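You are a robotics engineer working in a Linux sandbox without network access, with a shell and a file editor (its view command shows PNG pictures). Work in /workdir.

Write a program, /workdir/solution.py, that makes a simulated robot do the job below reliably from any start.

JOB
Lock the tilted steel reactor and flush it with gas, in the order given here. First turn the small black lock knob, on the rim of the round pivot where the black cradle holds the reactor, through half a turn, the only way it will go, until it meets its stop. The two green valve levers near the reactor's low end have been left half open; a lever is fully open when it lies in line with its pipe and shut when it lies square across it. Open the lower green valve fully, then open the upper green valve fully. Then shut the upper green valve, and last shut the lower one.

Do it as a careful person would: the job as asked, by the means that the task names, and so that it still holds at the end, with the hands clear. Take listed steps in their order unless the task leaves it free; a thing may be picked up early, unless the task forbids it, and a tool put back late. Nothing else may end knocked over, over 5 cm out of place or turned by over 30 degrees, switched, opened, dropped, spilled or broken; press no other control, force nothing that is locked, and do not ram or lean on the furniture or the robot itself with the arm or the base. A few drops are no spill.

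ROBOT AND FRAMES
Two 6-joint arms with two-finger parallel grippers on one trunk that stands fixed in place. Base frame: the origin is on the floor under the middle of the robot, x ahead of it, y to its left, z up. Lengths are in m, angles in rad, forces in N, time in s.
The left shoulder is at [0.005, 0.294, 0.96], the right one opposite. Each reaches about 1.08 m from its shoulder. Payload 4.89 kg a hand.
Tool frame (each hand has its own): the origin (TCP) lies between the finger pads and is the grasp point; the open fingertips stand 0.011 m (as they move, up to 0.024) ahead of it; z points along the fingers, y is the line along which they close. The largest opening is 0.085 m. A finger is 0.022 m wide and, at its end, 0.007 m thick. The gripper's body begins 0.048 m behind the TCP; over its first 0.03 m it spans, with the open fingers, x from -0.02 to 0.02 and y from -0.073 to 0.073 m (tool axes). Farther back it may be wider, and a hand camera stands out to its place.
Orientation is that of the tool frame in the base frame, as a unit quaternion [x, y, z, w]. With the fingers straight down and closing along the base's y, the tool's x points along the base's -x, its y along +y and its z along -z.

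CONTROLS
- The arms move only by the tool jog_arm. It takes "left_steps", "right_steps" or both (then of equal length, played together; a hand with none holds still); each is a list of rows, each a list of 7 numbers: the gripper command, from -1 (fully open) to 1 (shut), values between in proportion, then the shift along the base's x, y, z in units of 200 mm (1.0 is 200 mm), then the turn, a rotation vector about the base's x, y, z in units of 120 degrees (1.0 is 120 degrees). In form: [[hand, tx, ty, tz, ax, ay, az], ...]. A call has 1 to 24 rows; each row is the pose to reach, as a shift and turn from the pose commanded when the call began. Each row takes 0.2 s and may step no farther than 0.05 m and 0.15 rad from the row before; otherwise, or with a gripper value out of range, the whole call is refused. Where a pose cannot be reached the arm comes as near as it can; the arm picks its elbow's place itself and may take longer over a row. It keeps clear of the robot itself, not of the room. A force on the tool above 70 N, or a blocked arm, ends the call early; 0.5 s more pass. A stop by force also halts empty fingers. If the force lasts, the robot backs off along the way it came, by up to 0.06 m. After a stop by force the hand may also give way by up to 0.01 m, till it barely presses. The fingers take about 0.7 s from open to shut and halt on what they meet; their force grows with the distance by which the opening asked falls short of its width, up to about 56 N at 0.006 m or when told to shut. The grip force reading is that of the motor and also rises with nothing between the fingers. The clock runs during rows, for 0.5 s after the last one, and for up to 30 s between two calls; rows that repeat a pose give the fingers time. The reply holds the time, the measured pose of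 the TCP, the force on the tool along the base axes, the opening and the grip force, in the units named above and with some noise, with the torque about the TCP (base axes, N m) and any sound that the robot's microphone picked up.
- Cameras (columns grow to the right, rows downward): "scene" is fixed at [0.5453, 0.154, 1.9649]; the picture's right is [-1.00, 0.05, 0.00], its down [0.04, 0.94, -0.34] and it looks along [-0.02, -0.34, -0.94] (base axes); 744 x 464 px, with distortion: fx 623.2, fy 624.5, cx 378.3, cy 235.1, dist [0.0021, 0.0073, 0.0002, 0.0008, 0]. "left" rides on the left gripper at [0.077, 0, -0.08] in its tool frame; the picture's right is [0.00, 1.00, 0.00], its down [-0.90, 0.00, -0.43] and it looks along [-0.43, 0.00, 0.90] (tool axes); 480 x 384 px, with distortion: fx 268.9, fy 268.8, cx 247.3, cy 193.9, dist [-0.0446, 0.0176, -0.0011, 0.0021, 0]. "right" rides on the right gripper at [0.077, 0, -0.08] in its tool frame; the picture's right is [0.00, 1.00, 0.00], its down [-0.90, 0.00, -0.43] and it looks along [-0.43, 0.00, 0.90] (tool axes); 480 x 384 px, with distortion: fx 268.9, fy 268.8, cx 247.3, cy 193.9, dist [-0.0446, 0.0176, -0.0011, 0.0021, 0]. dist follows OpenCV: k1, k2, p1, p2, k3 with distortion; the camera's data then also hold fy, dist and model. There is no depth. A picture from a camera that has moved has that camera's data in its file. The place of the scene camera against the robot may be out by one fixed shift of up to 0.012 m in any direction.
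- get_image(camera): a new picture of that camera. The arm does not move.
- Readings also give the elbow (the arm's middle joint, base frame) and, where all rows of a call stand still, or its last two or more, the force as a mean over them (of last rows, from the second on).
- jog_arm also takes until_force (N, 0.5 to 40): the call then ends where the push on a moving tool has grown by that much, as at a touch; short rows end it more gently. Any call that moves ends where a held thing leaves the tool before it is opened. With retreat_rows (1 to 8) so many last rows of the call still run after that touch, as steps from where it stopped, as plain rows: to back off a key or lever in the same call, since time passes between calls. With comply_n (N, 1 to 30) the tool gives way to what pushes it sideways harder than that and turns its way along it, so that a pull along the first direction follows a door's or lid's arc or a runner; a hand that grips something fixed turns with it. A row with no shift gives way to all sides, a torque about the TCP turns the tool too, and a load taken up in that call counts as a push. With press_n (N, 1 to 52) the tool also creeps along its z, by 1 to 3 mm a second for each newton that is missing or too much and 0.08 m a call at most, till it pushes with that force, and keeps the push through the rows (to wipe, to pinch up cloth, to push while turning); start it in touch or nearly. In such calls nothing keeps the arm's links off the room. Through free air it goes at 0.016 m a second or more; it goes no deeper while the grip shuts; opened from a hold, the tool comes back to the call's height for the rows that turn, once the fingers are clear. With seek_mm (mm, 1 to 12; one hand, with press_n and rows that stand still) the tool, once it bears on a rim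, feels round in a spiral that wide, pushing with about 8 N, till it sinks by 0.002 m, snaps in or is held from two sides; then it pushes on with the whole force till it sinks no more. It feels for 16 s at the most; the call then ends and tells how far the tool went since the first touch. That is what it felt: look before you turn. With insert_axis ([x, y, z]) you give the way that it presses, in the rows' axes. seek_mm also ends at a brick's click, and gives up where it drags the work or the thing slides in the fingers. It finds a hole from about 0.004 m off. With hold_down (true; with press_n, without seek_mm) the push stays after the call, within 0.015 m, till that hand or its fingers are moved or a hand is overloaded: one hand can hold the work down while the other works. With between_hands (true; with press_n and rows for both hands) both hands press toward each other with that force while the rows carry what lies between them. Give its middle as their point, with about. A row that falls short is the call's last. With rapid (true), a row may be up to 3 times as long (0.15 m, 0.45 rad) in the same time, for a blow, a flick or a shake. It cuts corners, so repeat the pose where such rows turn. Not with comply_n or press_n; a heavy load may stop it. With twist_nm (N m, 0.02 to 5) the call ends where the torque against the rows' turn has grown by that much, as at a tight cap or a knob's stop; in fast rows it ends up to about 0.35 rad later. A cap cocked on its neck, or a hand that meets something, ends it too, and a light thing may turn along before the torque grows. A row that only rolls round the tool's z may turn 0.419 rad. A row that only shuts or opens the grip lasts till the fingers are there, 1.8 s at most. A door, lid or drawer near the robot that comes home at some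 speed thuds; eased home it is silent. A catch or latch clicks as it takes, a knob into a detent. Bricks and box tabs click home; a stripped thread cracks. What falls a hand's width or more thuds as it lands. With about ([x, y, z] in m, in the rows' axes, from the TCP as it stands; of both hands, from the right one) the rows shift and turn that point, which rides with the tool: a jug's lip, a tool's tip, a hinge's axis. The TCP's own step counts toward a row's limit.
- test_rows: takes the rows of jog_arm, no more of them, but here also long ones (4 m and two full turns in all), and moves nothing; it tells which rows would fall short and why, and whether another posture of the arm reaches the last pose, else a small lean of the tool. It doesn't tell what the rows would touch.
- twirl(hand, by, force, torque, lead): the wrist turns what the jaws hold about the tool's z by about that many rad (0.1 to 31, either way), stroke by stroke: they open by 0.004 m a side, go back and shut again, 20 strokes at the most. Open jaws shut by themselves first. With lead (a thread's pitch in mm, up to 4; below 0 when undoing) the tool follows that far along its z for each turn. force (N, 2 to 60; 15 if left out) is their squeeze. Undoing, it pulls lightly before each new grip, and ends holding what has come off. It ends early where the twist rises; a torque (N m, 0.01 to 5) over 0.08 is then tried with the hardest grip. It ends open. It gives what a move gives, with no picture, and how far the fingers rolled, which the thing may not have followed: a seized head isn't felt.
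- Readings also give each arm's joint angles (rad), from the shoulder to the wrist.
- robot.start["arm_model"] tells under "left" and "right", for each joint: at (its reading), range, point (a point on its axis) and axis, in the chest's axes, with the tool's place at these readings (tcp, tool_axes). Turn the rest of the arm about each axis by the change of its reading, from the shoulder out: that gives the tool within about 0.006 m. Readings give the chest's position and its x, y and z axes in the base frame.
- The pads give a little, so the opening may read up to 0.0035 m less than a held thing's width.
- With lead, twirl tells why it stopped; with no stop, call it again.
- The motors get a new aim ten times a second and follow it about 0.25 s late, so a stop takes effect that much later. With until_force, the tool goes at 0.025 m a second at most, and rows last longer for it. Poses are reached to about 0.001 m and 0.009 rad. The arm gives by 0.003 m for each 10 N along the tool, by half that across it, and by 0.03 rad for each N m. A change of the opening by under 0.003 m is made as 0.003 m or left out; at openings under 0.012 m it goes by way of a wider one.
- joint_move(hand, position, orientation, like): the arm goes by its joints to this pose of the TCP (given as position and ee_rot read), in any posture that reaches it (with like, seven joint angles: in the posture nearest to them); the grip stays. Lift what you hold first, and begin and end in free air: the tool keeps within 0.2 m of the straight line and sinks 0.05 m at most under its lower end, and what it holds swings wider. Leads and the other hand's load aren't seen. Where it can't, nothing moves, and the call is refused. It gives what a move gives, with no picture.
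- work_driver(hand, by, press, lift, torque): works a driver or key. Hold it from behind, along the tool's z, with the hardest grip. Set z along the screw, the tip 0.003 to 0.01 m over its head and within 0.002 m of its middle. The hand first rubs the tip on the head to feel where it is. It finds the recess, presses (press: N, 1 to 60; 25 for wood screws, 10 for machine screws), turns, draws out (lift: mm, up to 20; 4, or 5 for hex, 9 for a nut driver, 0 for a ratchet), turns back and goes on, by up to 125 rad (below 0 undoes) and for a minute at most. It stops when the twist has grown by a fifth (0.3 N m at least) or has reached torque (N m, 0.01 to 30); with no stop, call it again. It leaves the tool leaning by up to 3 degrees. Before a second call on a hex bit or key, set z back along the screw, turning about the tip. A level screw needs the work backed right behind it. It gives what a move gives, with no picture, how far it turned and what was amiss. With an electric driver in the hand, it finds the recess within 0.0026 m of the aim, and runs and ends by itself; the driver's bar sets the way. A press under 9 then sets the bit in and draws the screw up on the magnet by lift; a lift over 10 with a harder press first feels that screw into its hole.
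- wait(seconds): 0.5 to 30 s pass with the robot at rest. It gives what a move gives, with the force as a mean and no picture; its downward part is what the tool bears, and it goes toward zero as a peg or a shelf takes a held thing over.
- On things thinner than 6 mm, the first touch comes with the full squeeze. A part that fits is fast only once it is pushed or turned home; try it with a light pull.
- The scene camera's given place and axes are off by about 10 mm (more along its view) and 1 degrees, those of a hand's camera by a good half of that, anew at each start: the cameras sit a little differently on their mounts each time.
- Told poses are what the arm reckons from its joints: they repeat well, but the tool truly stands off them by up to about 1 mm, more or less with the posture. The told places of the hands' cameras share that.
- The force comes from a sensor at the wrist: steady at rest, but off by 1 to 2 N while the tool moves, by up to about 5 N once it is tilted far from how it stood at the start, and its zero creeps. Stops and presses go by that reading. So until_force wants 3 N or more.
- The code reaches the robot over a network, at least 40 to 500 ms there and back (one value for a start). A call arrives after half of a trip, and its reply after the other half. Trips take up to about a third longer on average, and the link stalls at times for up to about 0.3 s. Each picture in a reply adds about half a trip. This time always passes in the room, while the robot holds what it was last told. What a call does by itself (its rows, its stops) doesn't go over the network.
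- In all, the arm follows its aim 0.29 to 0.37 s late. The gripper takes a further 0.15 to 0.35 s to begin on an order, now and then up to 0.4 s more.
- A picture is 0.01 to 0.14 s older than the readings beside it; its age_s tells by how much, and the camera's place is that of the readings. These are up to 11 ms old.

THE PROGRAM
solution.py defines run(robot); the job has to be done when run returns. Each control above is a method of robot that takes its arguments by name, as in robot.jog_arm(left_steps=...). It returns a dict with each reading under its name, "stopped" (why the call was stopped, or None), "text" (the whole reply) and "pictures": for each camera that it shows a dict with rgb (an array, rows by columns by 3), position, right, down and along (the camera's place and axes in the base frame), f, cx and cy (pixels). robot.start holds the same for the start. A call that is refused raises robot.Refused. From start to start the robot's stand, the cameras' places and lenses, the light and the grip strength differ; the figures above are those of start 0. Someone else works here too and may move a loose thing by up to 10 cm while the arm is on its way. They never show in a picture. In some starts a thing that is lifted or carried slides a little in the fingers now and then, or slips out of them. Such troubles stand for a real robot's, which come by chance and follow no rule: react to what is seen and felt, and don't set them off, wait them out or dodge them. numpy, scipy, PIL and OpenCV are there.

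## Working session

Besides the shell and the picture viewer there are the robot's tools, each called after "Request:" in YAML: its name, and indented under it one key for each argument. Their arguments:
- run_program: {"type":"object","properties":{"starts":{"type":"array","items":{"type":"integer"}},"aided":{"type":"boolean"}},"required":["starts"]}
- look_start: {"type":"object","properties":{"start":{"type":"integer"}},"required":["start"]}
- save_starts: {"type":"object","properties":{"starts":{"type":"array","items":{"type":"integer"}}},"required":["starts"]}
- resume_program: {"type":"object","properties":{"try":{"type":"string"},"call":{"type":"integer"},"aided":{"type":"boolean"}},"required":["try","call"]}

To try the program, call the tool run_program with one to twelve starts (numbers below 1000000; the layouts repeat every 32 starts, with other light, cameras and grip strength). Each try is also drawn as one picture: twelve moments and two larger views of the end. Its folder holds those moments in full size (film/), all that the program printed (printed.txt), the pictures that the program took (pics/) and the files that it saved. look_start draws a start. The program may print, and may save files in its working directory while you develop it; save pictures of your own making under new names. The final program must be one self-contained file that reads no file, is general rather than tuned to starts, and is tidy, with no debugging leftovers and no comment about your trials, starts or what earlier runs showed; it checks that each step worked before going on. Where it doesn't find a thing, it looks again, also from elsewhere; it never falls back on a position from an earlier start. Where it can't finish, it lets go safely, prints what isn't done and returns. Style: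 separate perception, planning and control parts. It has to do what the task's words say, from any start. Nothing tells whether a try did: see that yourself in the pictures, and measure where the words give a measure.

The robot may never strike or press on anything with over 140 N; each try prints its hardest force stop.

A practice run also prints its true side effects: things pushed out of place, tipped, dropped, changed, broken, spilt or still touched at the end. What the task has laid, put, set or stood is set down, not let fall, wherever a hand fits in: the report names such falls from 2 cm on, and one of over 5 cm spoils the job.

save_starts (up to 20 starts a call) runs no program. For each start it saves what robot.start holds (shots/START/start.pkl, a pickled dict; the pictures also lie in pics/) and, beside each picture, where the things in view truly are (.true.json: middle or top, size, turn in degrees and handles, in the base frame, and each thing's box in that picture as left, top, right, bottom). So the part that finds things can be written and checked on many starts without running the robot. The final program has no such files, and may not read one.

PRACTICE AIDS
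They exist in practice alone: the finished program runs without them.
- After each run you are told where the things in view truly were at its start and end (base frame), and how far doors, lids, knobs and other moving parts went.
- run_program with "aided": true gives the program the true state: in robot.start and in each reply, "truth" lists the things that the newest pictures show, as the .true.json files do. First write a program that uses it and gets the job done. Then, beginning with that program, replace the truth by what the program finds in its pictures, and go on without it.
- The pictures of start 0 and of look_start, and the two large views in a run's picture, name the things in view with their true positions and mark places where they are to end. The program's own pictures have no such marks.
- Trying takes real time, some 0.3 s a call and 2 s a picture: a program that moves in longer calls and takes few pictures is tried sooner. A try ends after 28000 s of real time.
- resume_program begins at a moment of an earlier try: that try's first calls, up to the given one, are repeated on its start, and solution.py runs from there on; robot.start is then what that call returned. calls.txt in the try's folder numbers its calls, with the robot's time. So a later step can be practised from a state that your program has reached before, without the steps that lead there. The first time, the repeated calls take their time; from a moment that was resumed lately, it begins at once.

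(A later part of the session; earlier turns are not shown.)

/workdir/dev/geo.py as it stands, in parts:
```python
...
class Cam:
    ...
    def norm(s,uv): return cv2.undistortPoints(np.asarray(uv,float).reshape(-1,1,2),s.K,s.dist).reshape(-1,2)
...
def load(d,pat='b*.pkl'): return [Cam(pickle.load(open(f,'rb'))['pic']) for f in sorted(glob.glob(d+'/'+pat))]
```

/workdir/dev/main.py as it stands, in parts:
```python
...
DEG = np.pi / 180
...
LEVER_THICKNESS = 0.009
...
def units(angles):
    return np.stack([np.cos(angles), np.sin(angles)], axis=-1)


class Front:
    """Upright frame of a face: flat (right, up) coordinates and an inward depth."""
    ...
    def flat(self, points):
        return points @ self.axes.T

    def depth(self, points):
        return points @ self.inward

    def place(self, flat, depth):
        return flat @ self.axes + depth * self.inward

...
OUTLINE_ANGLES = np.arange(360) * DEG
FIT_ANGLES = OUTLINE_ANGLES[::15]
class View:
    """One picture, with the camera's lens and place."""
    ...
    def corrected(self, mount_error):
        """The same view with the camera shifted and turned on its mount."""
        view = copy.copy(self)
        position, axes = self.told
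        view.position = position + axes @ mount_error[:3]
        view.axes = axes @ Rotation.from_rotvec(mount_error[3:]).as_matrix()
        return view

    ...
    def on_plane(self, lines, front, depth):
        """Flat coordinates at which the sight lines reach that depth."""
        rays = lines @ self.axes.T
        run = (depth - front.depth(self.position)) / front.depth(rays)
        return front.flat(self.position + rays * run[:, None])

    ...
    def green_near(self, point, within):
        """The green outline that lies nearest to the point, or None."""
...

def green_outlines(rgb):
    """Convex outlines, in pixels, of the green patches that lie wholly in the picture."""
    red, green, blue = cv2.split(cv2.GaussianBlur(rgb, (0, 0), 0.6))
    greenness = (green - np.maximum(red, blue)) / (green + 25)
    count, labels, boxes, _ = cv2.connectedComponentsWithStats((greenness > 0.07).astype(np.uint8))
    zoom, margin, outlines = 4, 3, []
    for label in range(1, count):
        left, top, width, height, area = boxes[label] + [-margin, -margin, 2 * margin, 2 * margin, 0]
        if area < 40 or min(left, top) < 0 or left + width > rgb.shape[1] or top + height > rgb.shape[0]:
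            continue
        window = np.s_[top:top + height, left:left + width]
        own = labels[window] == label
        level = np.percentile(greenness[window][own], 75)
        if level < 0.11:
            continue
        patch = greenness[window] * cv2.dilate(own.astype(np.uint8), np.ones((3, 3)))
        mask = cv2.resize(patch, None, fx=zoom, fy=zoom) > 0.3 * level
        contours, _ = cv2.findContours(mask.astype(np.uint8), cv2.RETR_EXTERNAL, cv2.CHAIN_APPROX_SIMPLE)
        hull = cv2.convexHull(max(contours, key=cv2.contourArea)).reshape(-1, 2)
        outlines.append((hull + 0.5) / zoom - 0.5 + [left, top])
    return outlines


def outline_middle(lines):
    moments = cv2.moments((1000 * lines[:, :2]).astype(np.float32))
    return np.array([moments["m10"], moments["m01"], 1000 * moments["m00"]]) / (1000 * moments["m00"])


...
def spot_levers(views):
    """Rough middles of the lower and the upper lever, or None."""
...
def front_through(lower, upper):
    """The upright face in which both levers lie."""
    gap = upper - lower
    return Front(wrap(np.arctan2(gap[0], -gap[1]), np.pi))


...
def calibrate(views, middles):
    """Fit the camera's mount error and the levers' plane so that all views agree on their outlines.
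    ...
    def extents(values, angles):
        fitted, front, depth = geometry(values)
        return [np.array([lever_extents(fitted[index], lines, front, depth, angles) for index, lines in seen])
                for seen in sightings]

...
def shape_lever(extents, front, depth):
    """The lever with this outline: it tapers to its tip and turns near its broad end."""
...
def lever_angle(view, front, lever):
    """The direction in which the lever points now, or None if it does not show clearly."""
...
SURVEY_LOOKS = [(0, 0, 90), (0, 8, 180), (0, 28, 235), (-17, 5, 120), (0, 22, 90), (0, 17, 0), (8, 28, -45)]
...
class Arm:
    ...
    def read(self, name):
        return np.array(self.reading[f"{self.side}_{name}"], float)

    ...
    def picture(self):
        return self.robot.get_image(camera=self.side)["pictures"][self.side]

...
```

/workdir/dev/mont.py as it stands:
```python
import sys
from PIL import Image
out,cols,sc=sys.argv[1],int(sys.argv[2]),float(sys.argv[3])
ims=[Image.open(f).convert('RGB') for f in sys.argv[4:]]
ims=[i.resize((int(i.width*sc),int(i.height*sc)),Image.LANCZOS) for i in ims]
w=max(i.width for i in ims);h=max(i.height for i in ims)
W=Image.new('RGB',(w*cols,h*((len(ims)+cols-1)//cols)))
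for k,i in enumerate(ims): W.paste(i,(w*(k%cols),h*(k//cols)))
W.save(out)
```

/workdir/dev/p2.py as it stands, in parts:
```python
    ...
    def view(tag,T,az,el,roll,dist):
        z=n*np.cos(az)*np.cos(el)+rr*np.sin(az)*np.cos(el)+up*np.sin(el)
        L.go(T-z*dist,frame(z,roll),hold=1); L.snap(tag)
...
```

```bash
cd /workdir && sed -n 345,460p dev/main.py
```

```text
def find_pivot(views, front, near):
    """The middle of the concentric rings on the cradle's round pivot, or None."""
    pitch = 0.001
    offsets = flat_grid(np.zeros(2), 0.04, pitch) @ np.array([1, 1j])
    radius = np.maximum(abs(offsets), pitch)
    template = (radius > 0.008) * (radius < 0.04) * (offsets / radius) ** 2 / radius
    template /= abs(template).sum()
    grid, best = flat_grid(front.flat(near), 0.25, pitch), (0.0, None)
    for depth in front.depth(near) + np.arange(-0.05, 0.04, 0.008):
        points = front.place(grid, depth)
        score = edge_match(edge_field(views, points), template)
        peak = np.unravel_index(score.argmax(), score.shape)
        best = max(best, (score[peak], points[peak]), key=lambda found: found[0])
    return best[1] if best[0] > PIVOT_SCORE else None


def knob_outline(phase):
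    """Flat points on the knob's lobes, about its middle, and their outward normals."""
    cosine = ((KNOB_CORE_RADIUS ** 2 - KNOB_LOBE_RING ** 2 - KNOB_LOBE_RADIUS ** 2)
              / (2 * KNOB_LOBE_RING * KNOB_LOBE_RADIUS))
    lobes = phase + KNOB_PERIOD * np.arange(KNOB_LOBES)[:, None]
    normals = units(lobes + np.linspace(-0.9, 0.9, 21) * np.arccos(cosine))
    points = KNOB_LOBE_RING * units(lobes) + KNOB_LOBE_RADIUS * normals
    return points.reshape(-1, 2), normals.reshape(-1, 2)


def find_knob(views, front, pivot):
    """The knob that stands out on the pivot's rim, to about a millimetre, or None."""
    pitch, half = 0.0007, 25
    templates = {}
    for phase in np.linspace(0, KNOB_PERIOD, 12, endpoint=False):
        points, normals = knob_outline(phase)
        columns, rows = np.round(points / pitch).astype(int).T + half
        templates[phase] = np.zeros((2 * half + 1,) * 2, complex)
        np.add.at(templates[phase], (rows, columns), (normals @ np.array([1, 1j])) ** 2 / len(points))
    grid, best = flat_grid(front.flat(pivot), 0.085, pitch), (0.0, None)
    on_rim = abs(np.linalg.norm(grid - front.flat(pivot), axis=-1) - 0.045) < 0.02
    for depth in front.depth(pivot) - np.arange(0.008, 0.045, 0.002):
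        points = front.place(grid, depth)
        field = edge_field(views, points)
        for phase, template in templates.items():
            score = edge_match(field, template) * on_rim
            peak = np.unravel_index(score.argmax(), score.shape)
            best = max(best, (score[peak], Knob(points[peak], phase)), key=lambda found: found[0])
    return best[1] if best[0] > KNOB_SCORE else None


def knob_contrast(views, front, face, phase):
    """How well the knob's outline lies on edges in the views, from 0 to about 1."""
    points, normals = knob_outline(phase)
    sides = face + (points + np.array([-0.0005, 0.0005])[:, None, None] * normals) @ front.axes
    total = 0.0
    for view in views:
        pixels = view.project(sides)
        inside, outside = map_coordinates(view.shade, [pixels[..., 1], pixels[..., 0]], order=1, mode="nearest")
        step = abs(outside - inside)
        total += np.mean(step / (step + 0.2))
    return total / len(views)


def refine_knob(views, front, knob):
    scale = np.array([0.001, 0.001, 0.001, 3 * DEG])

    def moved(values):
        change = values * scale
        return Knob(knob.face + front.place(change[:2], change[2]), knob.phase + change[3])

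    def cost(values):
        trial = moved(values)
        return -knob_contrast(views, front, trial.face, trial.phase)

    options = {"initial_simplex": np.vstack([np.eye(4), np.full(4, -0.4)]), "xatol": 0.01}
    return moved(minimize(cost, np.zeros(4), method="Nelder-Mead", options=options).x)


def knob_phase(views, front, knob):
    """The direction of one of the knob's lobes now, or None if they do not show clearly."""
    phases = np.arange(0, KNOB_PERIOD, 2 * DEG)
    contrasts = [knob_contrast(views, front, knob.face, phase) for phase in phases]
    if max(contrasts) < 1.3 * np.median(contrasts):
        return None
    return refine_knob(views, front, Knob(knob.face, phases[np.argmax(contrasts)])).phase


PIVOT_SCORE = 0.1
KNOB_SCORE = 0.2

# ---------------------------------------------------------------------------
# Planning
# ---------------------------------------------------------------------------

FINGER_REACH = 0.0235  # of the nearly shut fingertips, ahead of the TCP
KNOB_BITE = 0.018  # how far the fingertips go past the knob's face
LEVER_BITE = 0.009  # how far they go past the lever's middle plane
LEVER_GRIP_RADIUS = 0.017
CLEARANCE = 0.11  # between a grasp and the plane in which the hand travels
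CAMERA_ON_TOP = 90 * DEG
WRIST_SWING = 160 * DEG  # either way from the camera on top

IDLE_HAND_PLACE = np.array([0.25, -0.45, 1.38])
CAMERA_ON_TOP_POSTURE = [0.85, -0.3, 0.0, 1.8, 0.0, -2.3, 0.0]

# Looks over the bench from above the robot's own plate: y, z, then pan and dip in degrees.
SEARCH_X = 0.36
SEARCH_LOOKS = [(0.12, 1.30, -10, 0), (0.03, 1.30, -5, 0), (0.07, 1.21, -10, 0),
                (-0.08, 1.27, -25, 0), (0.20, 1.24, -25, 0), (0.12, 1.24, 15, 0),
                (0.0, 1.38, 0, 15), (0.10, 1.38, -35, 0), (0.20, 1.33, 5, 10)]
# Looks at a part: pan and dip off the front's normal, and the camera's side, in degrees.
SURVEY_LOOKS = [(0, 0, 90), (0, 8, 180), (0, 28, 235), (-17, 5, 120), (0, 22, 90), (0, 17, 0), (8, 28, -45)]
SPARE_SURVEY_LOOKS = [(0, 25, 30), (10, 12, 90), (-10, 20, 150), (-15, 20, 200), (0, 10, 60)]
KNOB_LOOKS = [(0, 0, 20), (0, 0, 90), (0, 0, 160)]
SPARE_KNOB_LOOKS = [(0, 12, 200), (0, 12, 125), (0, 12, 55), (0, 12, -20)]
LEVER_LOOKS = [(0, 0, 90), (0, 12, 130), (0, 15, 50), (-12, 10, 90)]
```

```bash
cd /workdir && python3 dev/mont.py /tmp/m.png 3 1.0 runs/012_start1/pics/{135,148,150}_left.png runs/012_start1/pics/{152,154}_left.png $(ls runs/012_start2/pics/*_left.png | tail -4) && tail -22 runs/012_start1/log.txt
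```

```text
201.8 jog_arm {} F[-1.7, -8.4, 1.9] T[0.03, 0.26, 1.0] w0.0299 g55.9 q6=2.801 
205.7 jog_arm {} F[-1.6, -6.5, 5.4] T[-0.99, 0.56, 0.62] w0.0299 g55.8 q6=-2.758 
207.8 jog_arm {} F[-1.4, -4.2, 2.5] T[0.05, 0.39, 0.65] w0.0437 g0.1 q6=-2.784 
209.7 jog_arm {} F[-0.6, -4.3, 1.3] T[0.02, 0.22, 0.61] w0.0437 g0.0 q6=-2.782 
213.4 jog_arm {} F[-0.6, -3.9, 1.2] T[0.01, 0.21, 0.57] w0.0437 g0.1 q6=-1.222 
216.8 jog_arm {} F[-1.3, -3.3, 1.9] T[0.02, 0.3, 0.52] w0.0437 g0.1 q6=-0.003 
220.3 jog_arm {} F[-0.5, -4.4, 1.6] T[0.02, 0.26, 0.65] w0.0437 g0.0 q6=1.22 
223.8 jog_arm {} F[-0.9, -4.4, 2.6] T[0.05, 0.38, 0.65] w0.0437 g0.1 q6=0.0 
225.9 jog_arm {} F[-1.1, -4.3, 1.2] T[0.01, 0.22, 0.65] w0.0437 g0.0 q6=-0.307 
227.8 jog_arm {} F[-1.0, -4.3, 1.4] T[0.02, 0.24, 0.64] w0.0345 g0.0 q6=-0.307 
229.2 jog_arm {} F[-1.5, -3.6, 1.3] T[0.01, 0.22, 0.56] w0.0345 g0.1 q6=-0.307 
232.7 jog_arm {'until_force': 15} F[-1.4, -4.2, 2.1] T[0.02, 0.33, 0.64] w0.0345 g0.0 q6=-0.307 
234.8 jog_arm {} F[-2.5, -8.6, 1.7] T[-0.11, 0.04, 1.06] w0.0212 g55.8 q6=-0.305 
237.3 jog_arm {'twist_nm': 1.8} F[-1.8, -6.2, 1.8] T[-0.41, -0.2, 0.84] w0.0212 g55.9 q6=-0.922 
241.1 jog_arm {'twist_nm': 0.4} F[-1.0, -3.7, 3.4] T[0.21, 0.61, 0.45] w0.0212 g55.9 q6=-1.105 stopped in row 15 (left hand): the torque grew by the amount asked; the commanded pose is now the measured one
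243.0 jog_arm {} F[-0.7, -3.7, 3.6] T[0.03, 0.42, 0.55] w0.0345 g0.1 q6=-1.101 
245.3 jog_arm {} F[-0.9, -3.9, 1.6] T[0.03, 0.27, 0.56] w0.0345 g0.0 q6=-1.103 
248.2 jog_arm {} F[-1.2, -4.3, 1.9] T[0.03, 0.3, 0.64] w0.0345 g0.1 q6=-0.003 
250.9 jog_arm {} F[-0.6, -3.1, 2.1] T[0.13, 0.3, 0.44] w0.0345 g0.0 q6=0.735 
254.6 jog_arm {} F[-0.3, -2.8, 1.5] T[0.12, 0.24, 0.4] w0.0345 g0.0 q6=-0.656 
257.2 jog_arm {} F[-0.3, -3.5, 2.4] T[0.19, 0.31, 0.47] w0.0345 g0.1 q6=-0.045 
259.1 jog_arm {} F[-0.9, -3.4, 2.1] T[0.19, 0.28, 0.48] w0.0345 g0.1 q6=-0.049 
```

View /tmp/m.png

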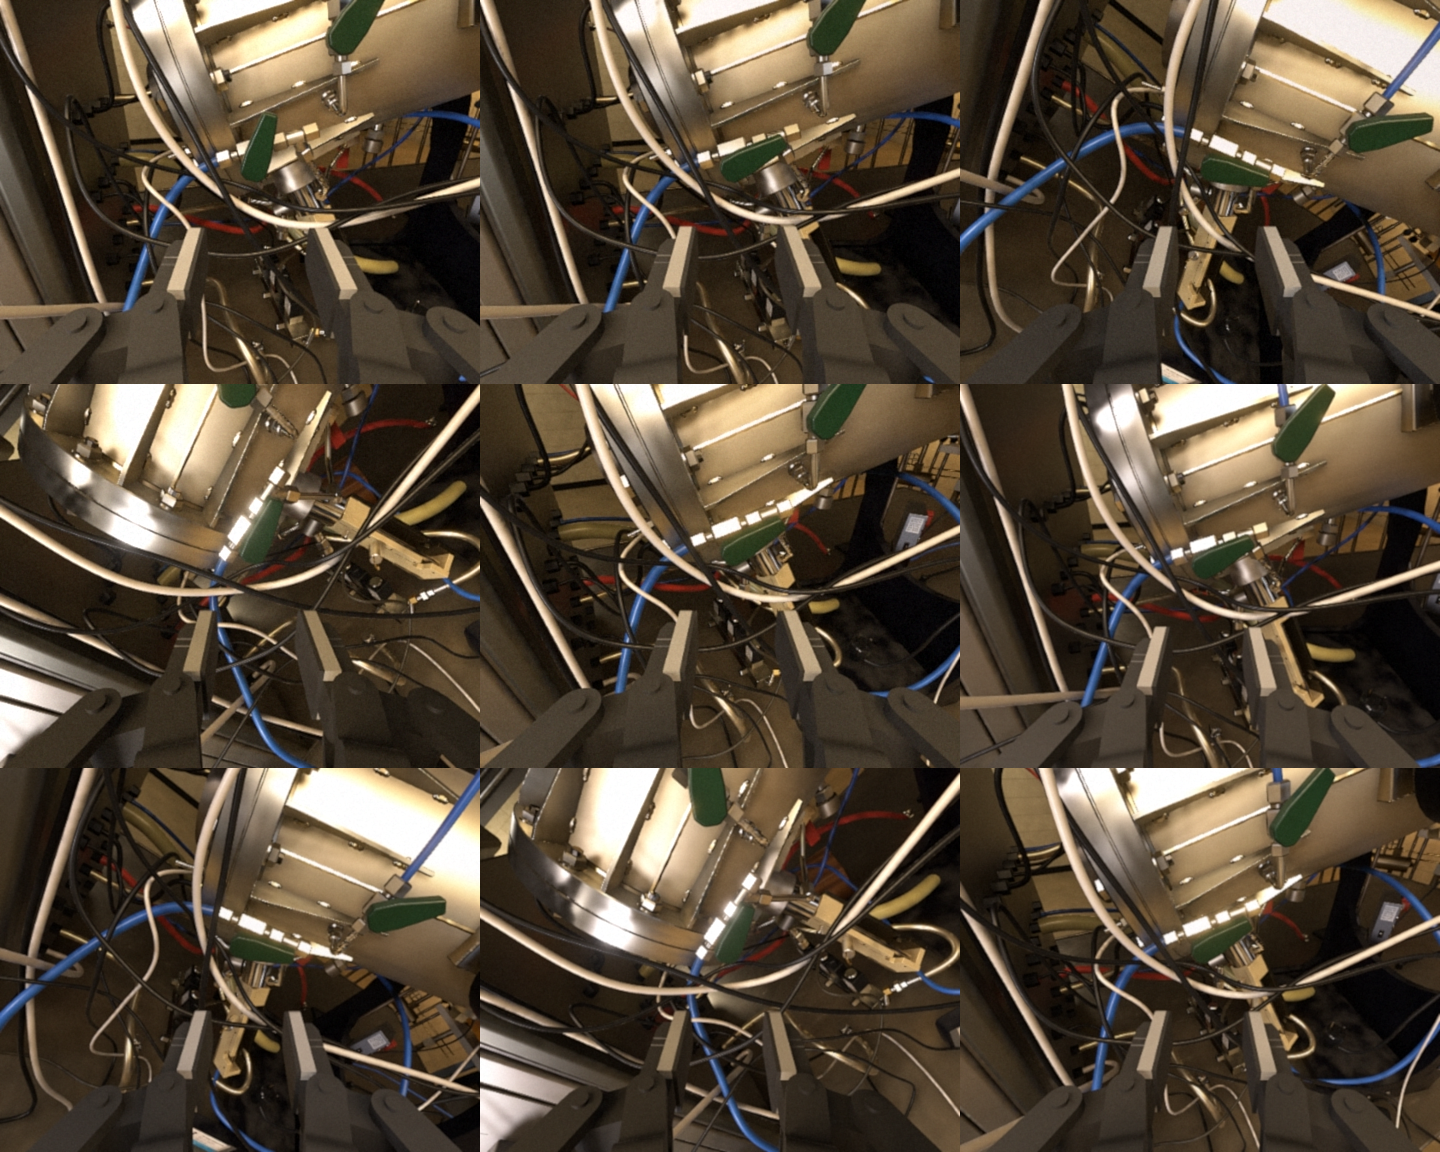

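```bash
cd /workdir && cat > dev/zoom_out.py <<'E'
import sys,pickle,numpy as np,cv2
sys.path.insert(0,'dev')
import main as M
run=sys.argv[1]; idx=[int(a) for a in sys.argv[2].split(',')]
P=pickle.load(open(run+'/pics.pkl','rb'))
tiles=[]
for i in idx:
    pic=P[i]['pic']; rgb=np.asarray(pic['rgb'])
    for o in M.green_outlines(rgb.astype(np.float32)):
        c=o.mean(0); Z=4;H=45
        A=np.array([[Z,0,-(c[0]-H)*Z],[0,Z,-(c[1]-H)*Z]])
        t=cv2.warpAffine(rgb,A,(2*H*Z,2*H*Z),flags=cv2.INTER_CUBIC)
        t=(255*(t/255.)**0.7).astype(np.uint8)
        cv2.polylines(t,[np.round((o-(c-H))*Z*8).astype(np.int32)],True,(255,0,255),1,cv2.LINE_AA,3)
        cv2.putText(t,str(i),(5,20),0,0.7,(255,255,0),2)
        tiles.append(t)
tiles=tiles[:16]
while len(tiles)%4: tiles.append(tiles[0]*0)
cv2.imwrite('/tmp/m.png',np.vstack([np.hstack(tiles[i:i+4]) for i in range(0,len(tiles),4)])[...,::-1])
E
python3 dev/zoom_out.py runs/012_start1 3,4,5,6,7,8,9,-5,-4,-3,-2,-1
```

```text
(no output)
```

View /tmp/m.png

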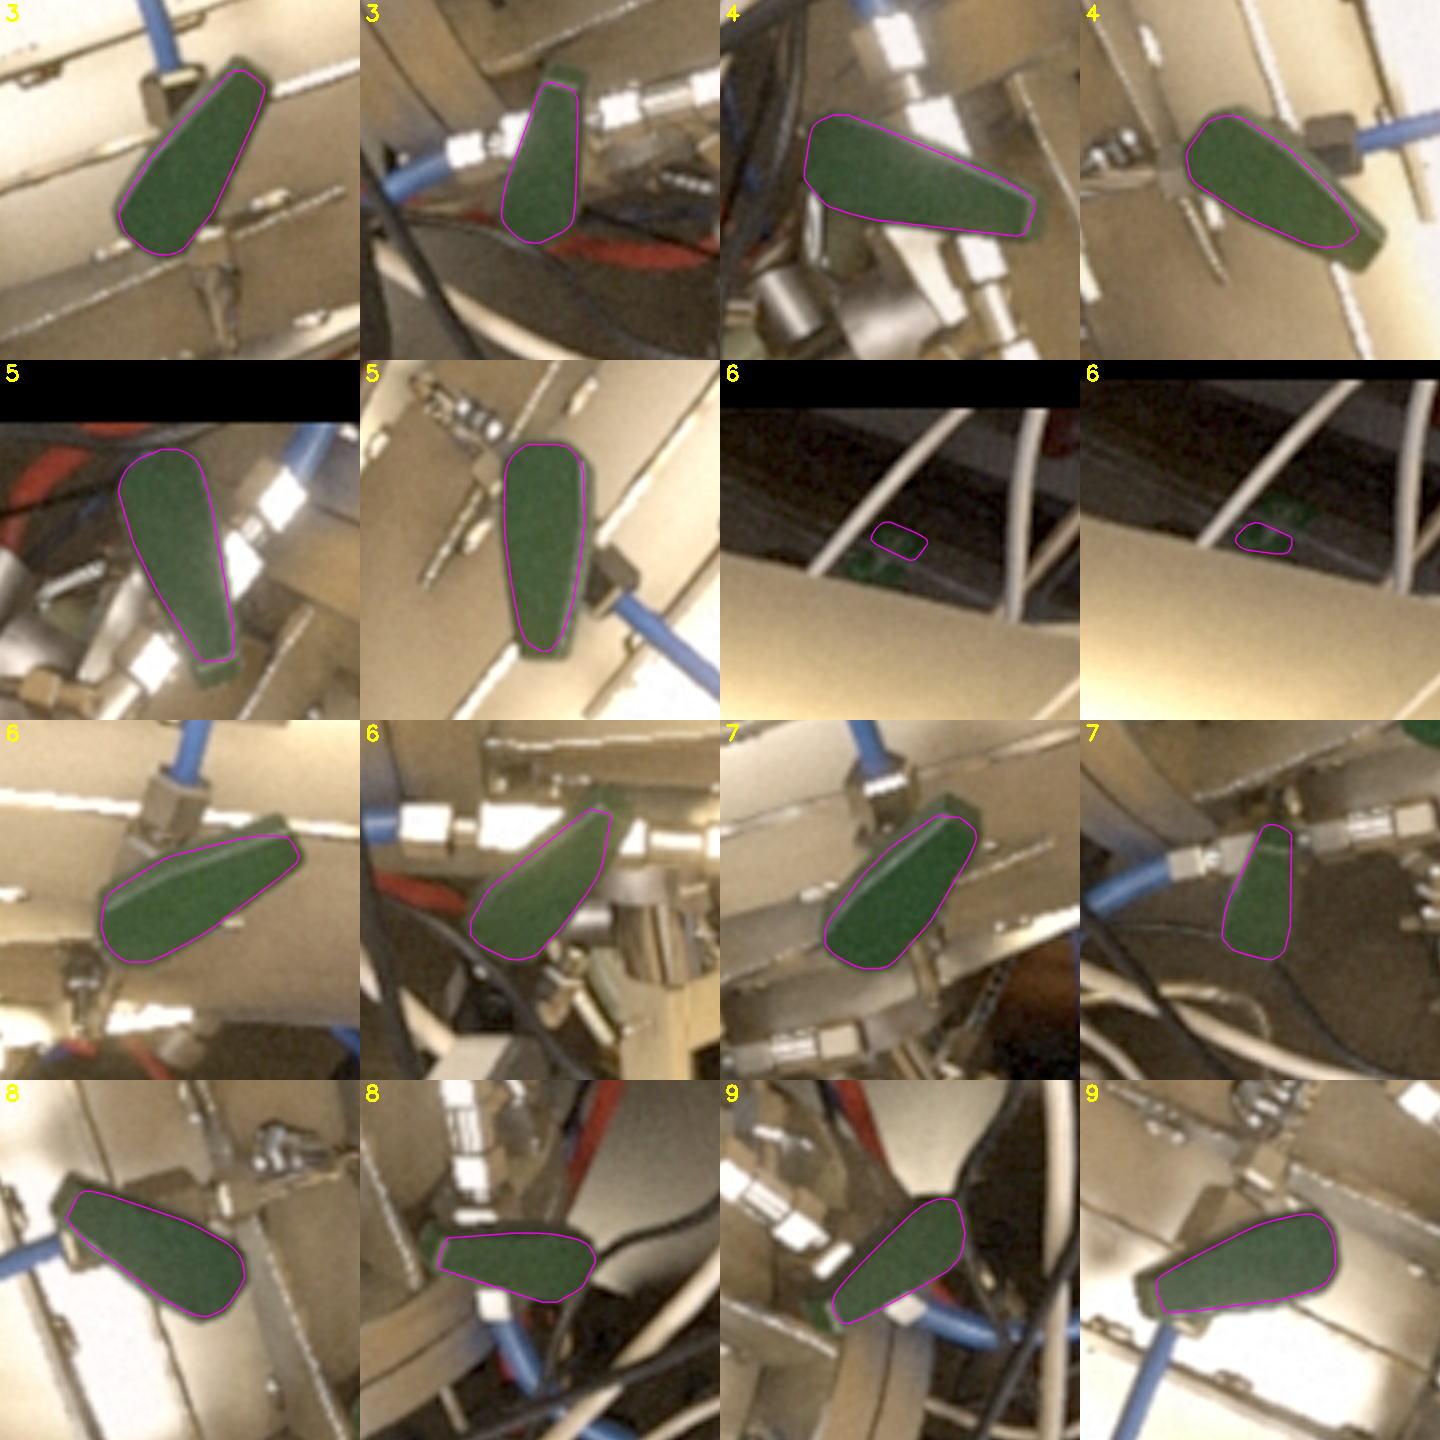

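```bash
cd /workdir && cat > dev/g2.py <<'E'
import sys,pickle,numpy as np,cv2
sys.path.insert(0,'dev')
P=pickle.load(open('runs/012_start1/pics.pkl','rb'))
def green(rgb):
    px=rgb[::3,::3].reshape(-1,3); px=px[px.max(1)<245]
    A=px[:,[0,2]]; w=np.ones(len(px))
    for _ in range(5):
        c=np.linalg.lstsq(A*w[:,None],px[:,1]*w,rcond=None)[0]
        w=1/np.sqrt(1+((px[:,1]-A@c)/2)**2)
    print(c.round(3),end=' ')
    return rgb[...,1]-rgb[...,[0,2]]@c
t=[]
for i in (3,4,5,6,8,-4):
    g=green(np.asarray(P[i]['pic']['rgb'],np.float32))
    t.append(cv2.applyColorMap(np.clip(g*5+60,0,255).astype(np.uint8),cv2.COLORMAP_TURBO))
cv2.imwrite('/tmp/m.png',np.vstack([np.hstack(t[:3]),np.hstack(t[3:])]))
E
python3 dev/g2.py
```

```text
[0.589 0.4  ] [0.599 0.386] [0.599 0.384] [0.601 0.383] [0.592 0.394] [0.577 0.416] 
```

View /tmp/m.png

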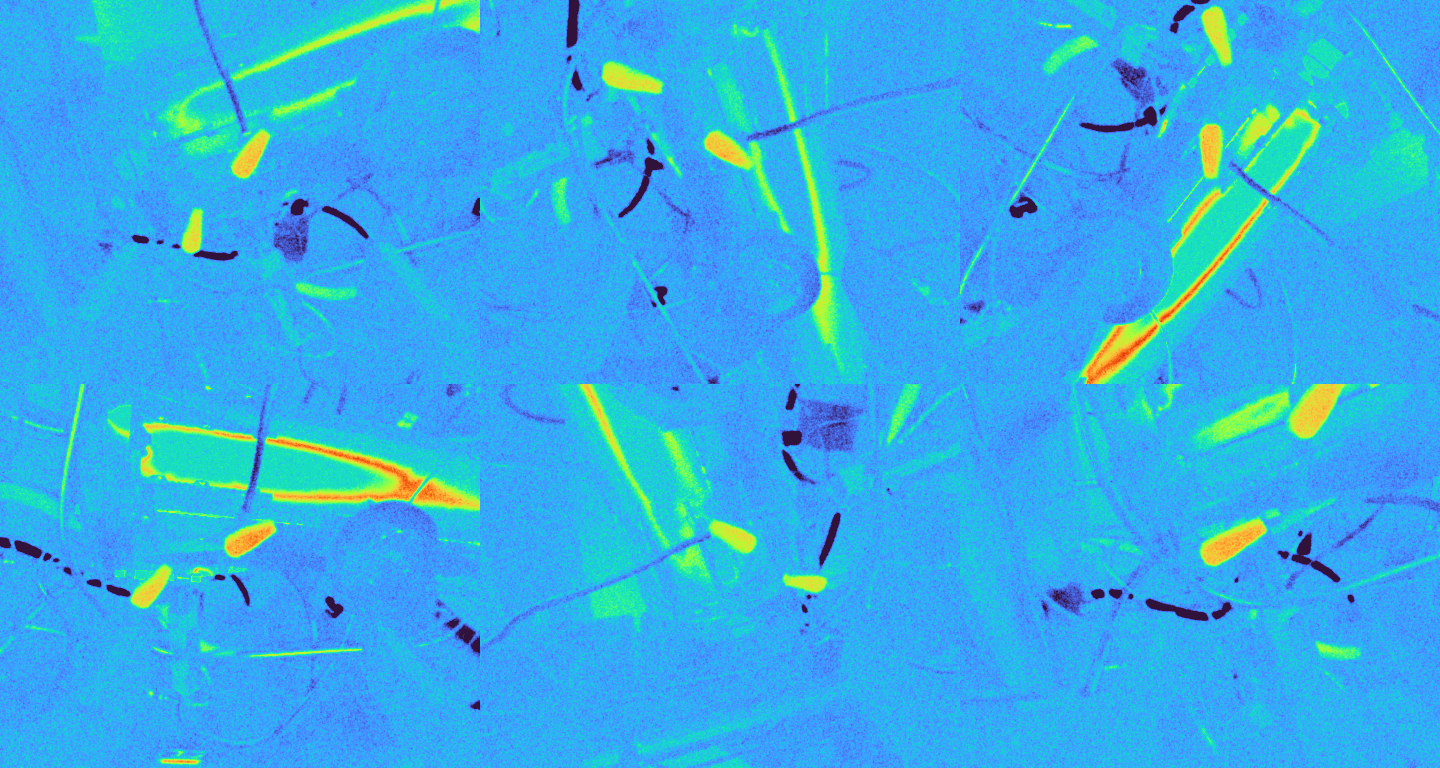

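```bash
cd /workdir && python3 - <<'E'
s=open('dev/main.py').read()
a=s.index('def green_outlines(rgb):'); b=s.index('def outline_middle')
new='''def green_excess(rgb):
    """How much greener each pixel is than the picture's greys and browns; nothing in the highlights."""
    pixels = rgb[::3, ::3].reshape(-1, 3)
    pixels = pixels[pixels.max(axis=1) < 230]
    weights = np.ones((len(pixels), 1))
    for _ in range(5):
        weighted = pixels * weights
        mix = np.linalg.lstsq(weighted[:, ::2], weighted[:, 1], rcond=None)[0]
        weights = 1 / np.hypot(1, (pixels[:, 1] - pixels[:, ::2] @ mix) / 2)[:, None]
    excess = (rgb[..., 1] - rgb[..., ::2] @ mix) * np.clip((220 - rgb[..., 0]) / 60, 0, 1)
    return cv2.GaussianBlur(excess.astype(np.float32), (0, 0), 0.6)


def green_outlines(rgb):
    """Convex outlines, in pixels, of the green patches that lie wholly in the picture."""
    red, green, blue = cv2.split(cv2.GaussianBlur(rgb, (0, 0), 0.6))
    greenness = (green - np.maximum(red, blue)) / (green + 25)
    count, labels, boxes, _ = cv2.connectedComponentsWithStats((greenness > 0.06).astype(np.uint8))
    excess = green_excess(rgb)
    zoom, margin, outlines = 4, 7, []
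    for label in range(1, count):
        left, top, width, height, area = boxes[label] + [-margin, -margin, 2 * margin, 2 * margin, 0]
        if area < 40 or min(left, top) < 0 or left + width > rgb.shape[1] or top + height > rgb.shape[0]:
            continue
        window = np.s_[top:top + height, left:left + width]
        core = labels[window] == label
        if np.percentile(greenness[window][core], 75) < 0.09:
            continue
        near = cv2.distanceTransform((~core).astype(np.uint8), cv2.DIST_L2, 3) < margin
        mask = cv2.resize(excess[window] * near, None, fx=zoom, fy=zoom) > 0.45 * np.median(excess[window][core])
        mask = cv2.morphologyEx(mask.astype(np.uint8), cv2.MORPH_OPEN, np.ones((9, 9)))
        contours, _ = cv2.findContours(mask, cv2.RETR_EXTERNAL, cv2.CHAIN_APPROX_SIMPLE)
        if contours:
            hull = cv2.convexHull(max(contours, key=cv2.contourArea)).reshape(-1, 2)
            outlines.append((hull + 0.5) / zoom - 0.5 + [left, top])
    return outlines


'''
open('dev/main.py','w').write(s[:a]+new+s[b:])
E
python3 dev/zoom_out.py runs/012_start1 3,4,5,7,8,9,-4,-3,-2,-1
```

```text
(no output)
```

View /tmp/m.png

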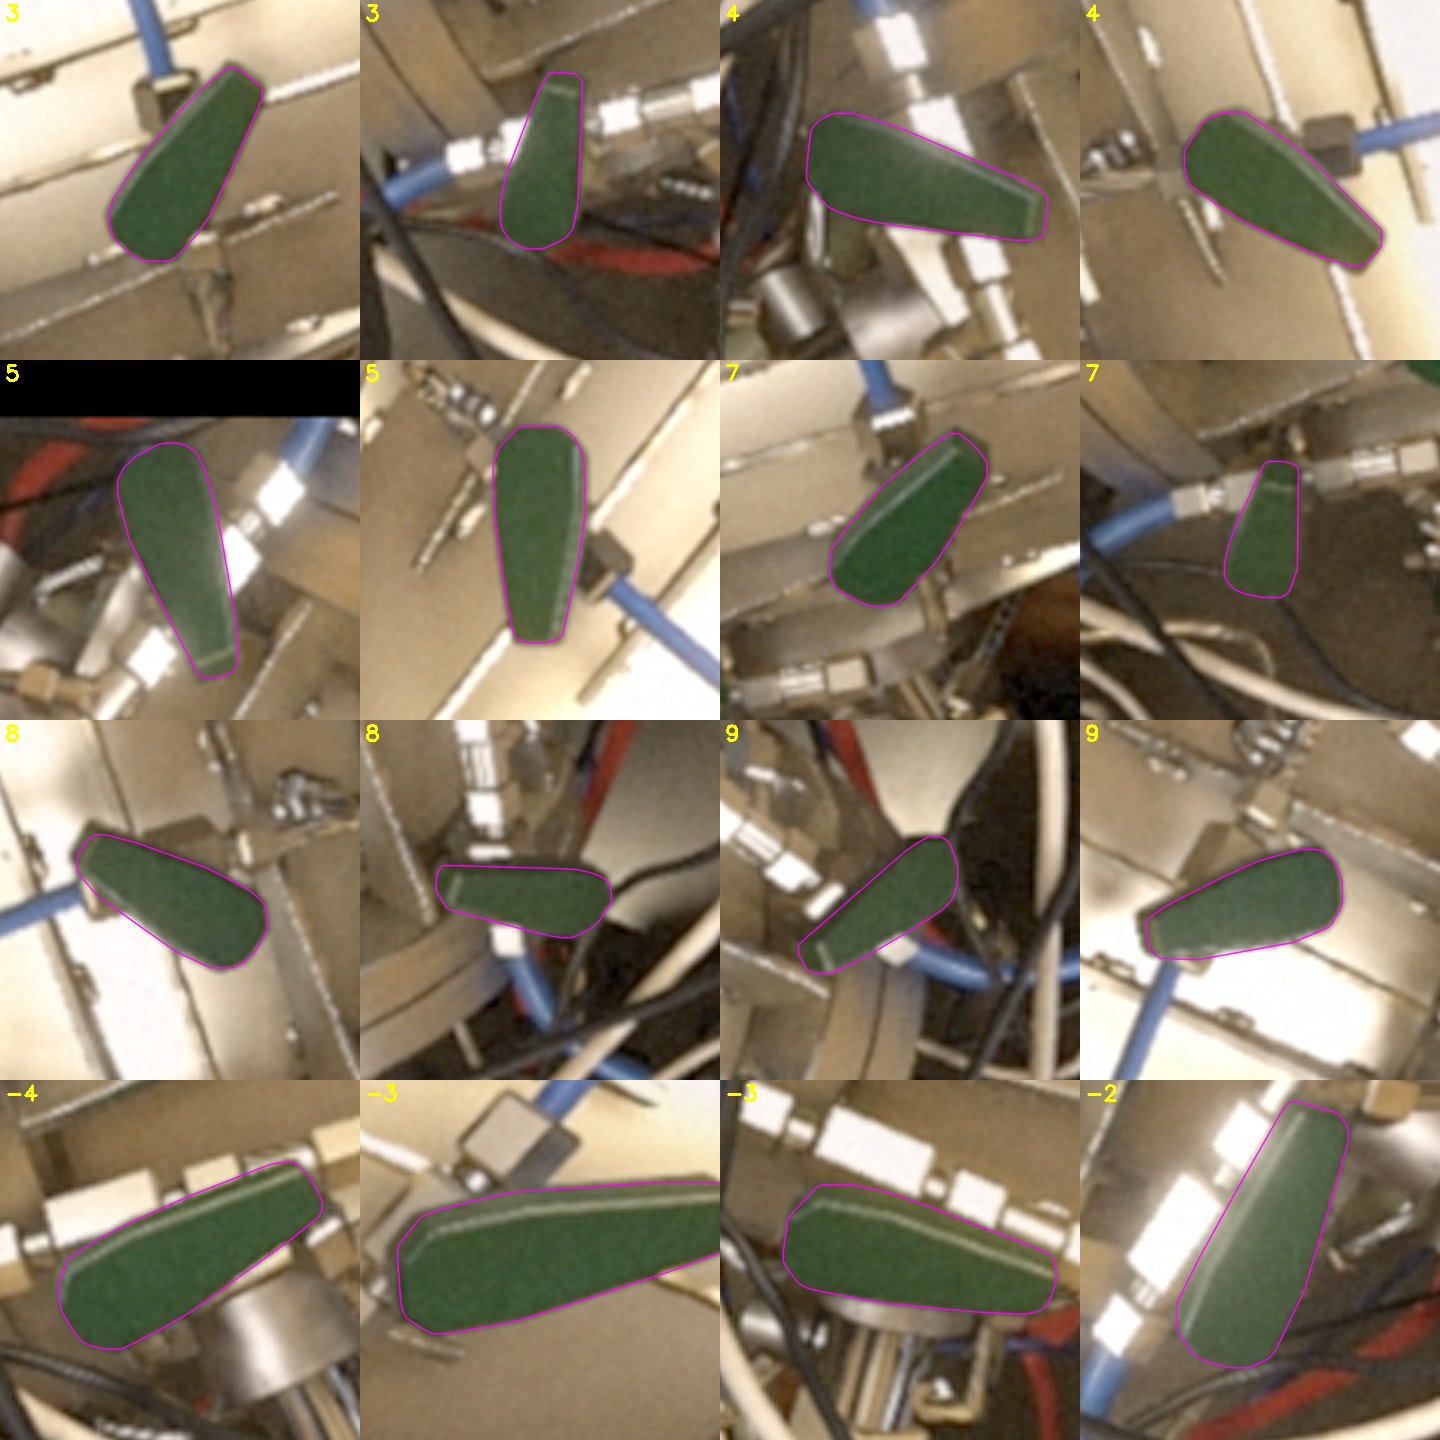

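```bash
cd /workdir && cat > dev/offl.py <<'E'
import sys,pickle,numpy as np,cv2
sys.path.insert(0,'dev')
import main as M
from main import *
np.set_printoptions(precision=1,suppress=True,linewidth=200)
F=Front(-15*DEG)
def ev(run,verbose=True):
    P=pickle.load(open(run+'/pics.pkl','rb'))
    V=[View(p['pic']) for p in P]
    for k in range(1,10):
        mids=spot_levers(V[:k])
        if mids is not None: break
    sv=V[k:k+len(SURVEY_LOOKS)]
    T=P[k+7]['truth']
    fit=calibrate(sv,mids)
    if fit is None: print(run,'no fit'); return
    me,front,levers=fit
    s=f"{run} k{k} yaw{front.yaw/DEG:.1f} me{me*1000} "
    for key,l in zip(('lo','up'),levers):
        d=l.hub-np.array(T[key]['pivot']); a=int(round(l.angle/DEG))
        s+=f"{key}{np.r_[F.flat(d),F.depth(d)]*1000} a{l.angle/DEG:.1f} L{(l.extents[a]+l.extents[(a+180)%360])*1000:.1f} W{(l.extents[a+90]+l.extents[(a+270)%360])*1000:.1f} "
    print(s)
    if verbose:
      for key,l,sg in zip(('lo','up'),levers,(-1,1)):
        o=[]
        for v,p in list(zip(V,P))[k+13:]:
            v=v.corrected(me)
            loc=(l.hub-v.position)@v.axes
            if np.hypot(*loc[:2])>0.3*loc[2]: continue
            a=lever_angle(v,front,l)
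            t=p['truth'][key]['now']
            o.append(f"{float(str(t).split()[0]):.0f}:{'None' if a is None else round(45+sg*(a-l.angle)/DEG,1)}")
        print('  ',key,' '.join(o))
    return V,P,fit,k
if __name__=='__main__':
    for r in sys.argv[1:]: ev(r)
E
python3 dev/offl.py runs/012_start{0,1,2}
```

```text
runs/012_start0 k3 yaw-15.3 me[ 2.3 -4.4  0.7 -6.7  2.9  6.4] lo[  0.2   1.1 -28.7] a76.3 L52.0 W19.5 up[  0.4   0.9 -28.8] a58.3 L47.7 W18.9 
   lo 45:46.0 90:91.0 90:91.0 0:0.0
   up 45:44.0 90:90.0 90:90.0 -0:-1.0
runs/012_start1 k3 yaw-15.4 me[-4.7  3.7  1.5 -0.7  4.4  1.5] lo[ -4.3  -1.8 -26.3] a75.9 L53.6 W20.8 up[ -2.2   0.2 -26.5] a58.1 L49.5 W19.7 
   lo 45:46.0 90:90.0 90:89.0 90:91.0 90:91.0
   up 
runs/012_start2 k3 yaw-15.2 me[  1.6  -6.7  -0.1  -5.1 -11.9  -4.1] lo[  0.8   1.3 -28. ] a75.9 L52.0 W19.3 up[  1.5   0.4 -28. ] a58.4 L47.6 W18.7 
   lo 45:46.0 90:91.0 90:91.0 90:93.0 90:91.0
   up 
```

```bash
cd /workdir && cat > dev/offl2.py <<'E'
import sys; sys.path.insert(0,'dev')
from offl import *
def cal(views, middles, bias=True, thick=False, focal=False):
    sightings = [[(index, view.green_near(middle, 0.02)) for index, view in enumerate(views)] for middle in middles]
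    sightings = [[(index, lines) for index, lines in seen if lines is not None] for seen in sightings]
    rough, anchor = front_through(*middles), np.mean(middles, axis=0)
    def geometry(values):
        front = Front(rough.yaw + values[6])
        return [view.corrected(values[:6]) for view in views], front, front.depth(anchor) + values[7]
    def ext(view, lines, front, depth, angles, values):
        lines=lines*[1+values[10],1+values[10],1]
        flat = view.on_plane(lines, front, depth)
        slant = (flat.mean(axis=0) - front.flat(view.position)) / (depth - front.depth(view.position))
        dist=np.linalg.norm(front.place(flat.mean(0),depth)-view.position)
        return (units(angles) @ flat.T).max(axis=1) - (LEVER_THICKNESS+values[9]) / 2 * abs(units(angles) @ slant) - values[8]*dist
    def extents(values, angles):
        fitted, front, depth = geometry(values)
        return [np.array([ext(fitted[index], lines, front, depth, angles, values) for index, lines in seen]) for seen in sightings]
    def residuals(values, weights):
        spread = [(table - np.average(table, axis=0, weights=weight)) * np.sqrt(weight) for table, weight in zip(extents(values, FIT_ANGLES), weights)]
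        return np.concatenate([np.vstack(spread).ravel() / 0.001, values[:3] / 0.005, values[3:6] / 0.01, values[8:]/[0.002 if bias else 1e-6,0.002 if thick else 1e-6,0.02 if focal else 1e-6]])
    values = np.zeros(11)
    weights = [np.ones((len(seen), len(FIT_ANGLES))) for seen in sightings]
    for tolerance in (0.003, 0.0015, 0.0008, 0.0005, 0.0005):
        values = least_squares(residuals, values, x_scale=0.01, args=(weights,)).x
        misfits = [table - np.median(table, axis=0) for table in extents(values, FIT_ANGLES)]
        weights = [1 / (1 + (misfit / tolerance) ** 2) for misfit in misfits]
    _, front, depth = geometry(values)
    levers = [shape_lever(np.median(table, axis=0), front, depth) for table in extents(values, OUTLINE_ANGLES)]
    return values,front,levers,np.median(abs(np.vstack(misfits))),[len(s) for s in sightings]
for run in sys.argv[1:]:
    P=pickle.load(open(run+'/pics.pkl','rb')); V=[View(p['pic']) for p in P]
    mids=spot_levers(V[:3]); T=P[10]['truth']
    for name,vs,kw in (('surv',V[3:10],{}),('+search',V[:10],dict(bias=False)),('+search b',V[:10],{}),('+search bt',V[:10],dict(thick=True)),('+search btf',V[:10],dict(thick=True,focal=True)),('all bt',V[:16],dict(thick=True)),('all btf',V[:16],dict(thick=True,focal=True))):
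        me,front,levers,mis,n=cal(vs,mids,**kw)
        s=f"{name:12s} {n} mis{mis*1000:.2f} yaw{front.yaw/DEG:.1f} me{me[:6]*1000} x{me[8:]*1000} "
        for key,l in zip(('lo','up'),levers):
            d=l.hub-np.array(T[key]['pivot']); a=int(round(l.angle/DEG))
            s+=f"{key}{np.r_[F.flat(d),F.depth(d)]*1000} L{(l.extents[a]+l.extents[(a+180)%360])*1000:.1f} "
        print(s)
    print()
E
python3 dev/offl2.py runs/012_start{0,1,2}
```

```text
surv         [7, 7] mis0.24 yaw-15.3 me[ 2.3 -4.4  0.7 -6.7  2.9  6.4] x[ 0. -0. -0.] lo[  0.2   1.1 -28.7] L52.0 up[  0.4   0.9 -28.8] L47.7 
+search      [10, 10] mis0.27 yaw-15.7 me[ 2.4 -3.6 -0.2 -4.3  2.4  8. ] x[-0. -0.  0.] lo[ -0.1   0.5 -28.4] L52.2 up[  0.4   0.9 -28.9] L47.8 
+search b    [10, 10] mis0.27 yaw-15.7 me[ 2.5 -3.5 -1.1 -4.3  1.8  8.4] x[-1.6 -0.   0. ] lo[ -0.5  -0.4 -28.4] L53.6 up[  0.2   0.4 -28.9] L48.9 
+search bt   [10, 10] mis0.25 yaw-15.6 me[ 2.5 -3.5 -1.1 -4.1  1.8  8.6] x[-1.7 -1.   0. ] lo[ -0.5  -0.6 -28.7] L54.3 up[  0.    0.2 -29. ] L49.4 
+search btf  [10, 10] mis0.25 yaw-15.6 me[ 2.6 -3.5 -0.6 -4.   1.7  8.6] x[-1.7 -1.   1.5] lo[ -0.5  -0.5 -28.7] L54.2 up[  0.    0.3 -29. ] L49.3 
all bt       [14, 15] mis0.33 yaw-15.5 me[ 2.6 -3.4  0.2 -3.3  1.6  9.1] x[-1.2 -0.9 -0. ] lo[ -0.6   0.3 -28.8] L53.8 up[  0.1   0.5 -29. ] L48.8 
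all btf      [14, 15] mis0.33 yaw-15.5 me[ 2.5 -3.5 -0.5 -3.5  1.9  8.9] x[-1.4 -0.9 -3. ] lo[ -0.6   0.2 -28.7] L53.9 up[  0.1   0.4 -28.9] L48.9 

surv         [7, 7] mis0.26 yaw-15.5 me[-4.7  3.7  1.5 -0.7  4.4  1.5] x[ 0.1 -0.  -0. ] lo[ -4.3  -1.8 -26.3] L53.5 up[ -2.3   0.2 -26.5] L49.4 
+search      [10, 10] mis0.30 yaw-15.4 me[-6.1  3.2  7.6  0.9 11.1 -3.8] x[-0. -0. -0.] lo[ -2.    0.6 -26.7] L52.1 up[ -1.8   0.8 -26.8] L47.6 
+search b    [10, 10] mis0.29 yaw-15.5 me[-6.   3.3  7.   1.  11.  -3.8] x[-1.4 -0.  -0. ] lo[ -2.2  -0.1 -26.7] L53.3 up[ -2.    0.4 -27. ] L48.5 
+search bt   [10, 10] mis0.27 yaw-15.2 me[-6.   3.3  7.3  1.1 11.1 -4. ] x[-1.5 -1.7 -0. ] lo[ -2.1  -0.3 -26.9] L54.4 up[ -2.1   0.2 -26.9] L49.0 
+search btf  [10, 10] mis0.27 yaw-15.2 me[-6.   3.3  7.1  1.  11.1 -4. ] x[-1.6 -1.7 -0.7] lo[ -2.2  -0.3 -26.9] L54.5 up[ -2.1   0.2 -26.8] L49.0 
all bt       [14, 15] mis0.38 yaw-15.1 me[-5.5  3.3  8.6  2.   9.1 -3.1] x[-0.9 -1.7 -0. ] lo[ -2.2   0.5 -27. ] L54.1 up[ -1.9   0.6 -26.9] L48.4 
all btf      [14, 15] mis0.40 yaw-15.1 me[-5.5  3.   7.3  1.4  9.2 -3.4] x[-1.3 -1.7 -5.9] lo[ -2.2   0.3 -26.8] L54.2 up[ -2.    0.4 -26.7] L48.6 

surv         [7, 7] mis0.22 yaw-15.2 me[  1.6  -6.7  -0.1  -5.1 -12.   -4.1] x[-0.2 -0.   0. ] lo[  0.8   1.1 -28. ] L52.1 up[  1.5   0.4 -28. ] L47.7 
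+search      [10, 10] mis0.29 yaw-15.5 me[ 1.1 -5.7 -1.5 -2.  -9.8 -7.4] x[-0. -0.  0.] lo[  0.7   0.  -27.8] L52.4 up[  1.6   0.5 -28. ] L47.6 
+search b    [10, 10] mis0.28 yaw-15.4 me[  1.2  -5.6  -3.   -2.2 -10.   -7.5] x[-2.2 -0.   0. ] lo[  0.3  -1.2 -27.8] L54.1 up[  1.   -0.2 -28. ] L49.3 
+search bt   [10, 10] mis0.27 yaw-15.2 me[  1.2  -5.6  -2.9  -2.  -10.   -7.2] x[-2.4 -1.1  0. ] lo[  0.3  -1.4 -28.2] L54.9 up[  0.9  -0.3 -28.1] L49.5 
+search btf  [10, 10] mis0.27 yaw-15.2 me[ 1.1 -5.5 -1.9 -2.  -9.9 -7.5] x[-2.3 -1.1  3.6] lo[  0.3  -1.3 -28.3] L54.8 up[  1.   -0.2 -28.2] L49.4 
all bt       [14, 15] mis0.31 yaw-15.1 me[  1.3  -5.6  -1.8  -1.6 -10.2  -9.1] x[-1.9 -1.7  0. ] lo[  0.5  -0.8 -28.4] L54.7 up[  1.1  -0.1 -28.3] L49.0 
all btf      [14, 15] mis0.31 yaw-15.1 me[  1.3  -5.6  -1.9  -1.6 -10.2  -9.1] x[-2.  -1.7 -0.4] lo[  0.5  -0.8 -28.4] L54.7 up[  1.1  -0.1 -28.3] L49.0 
```

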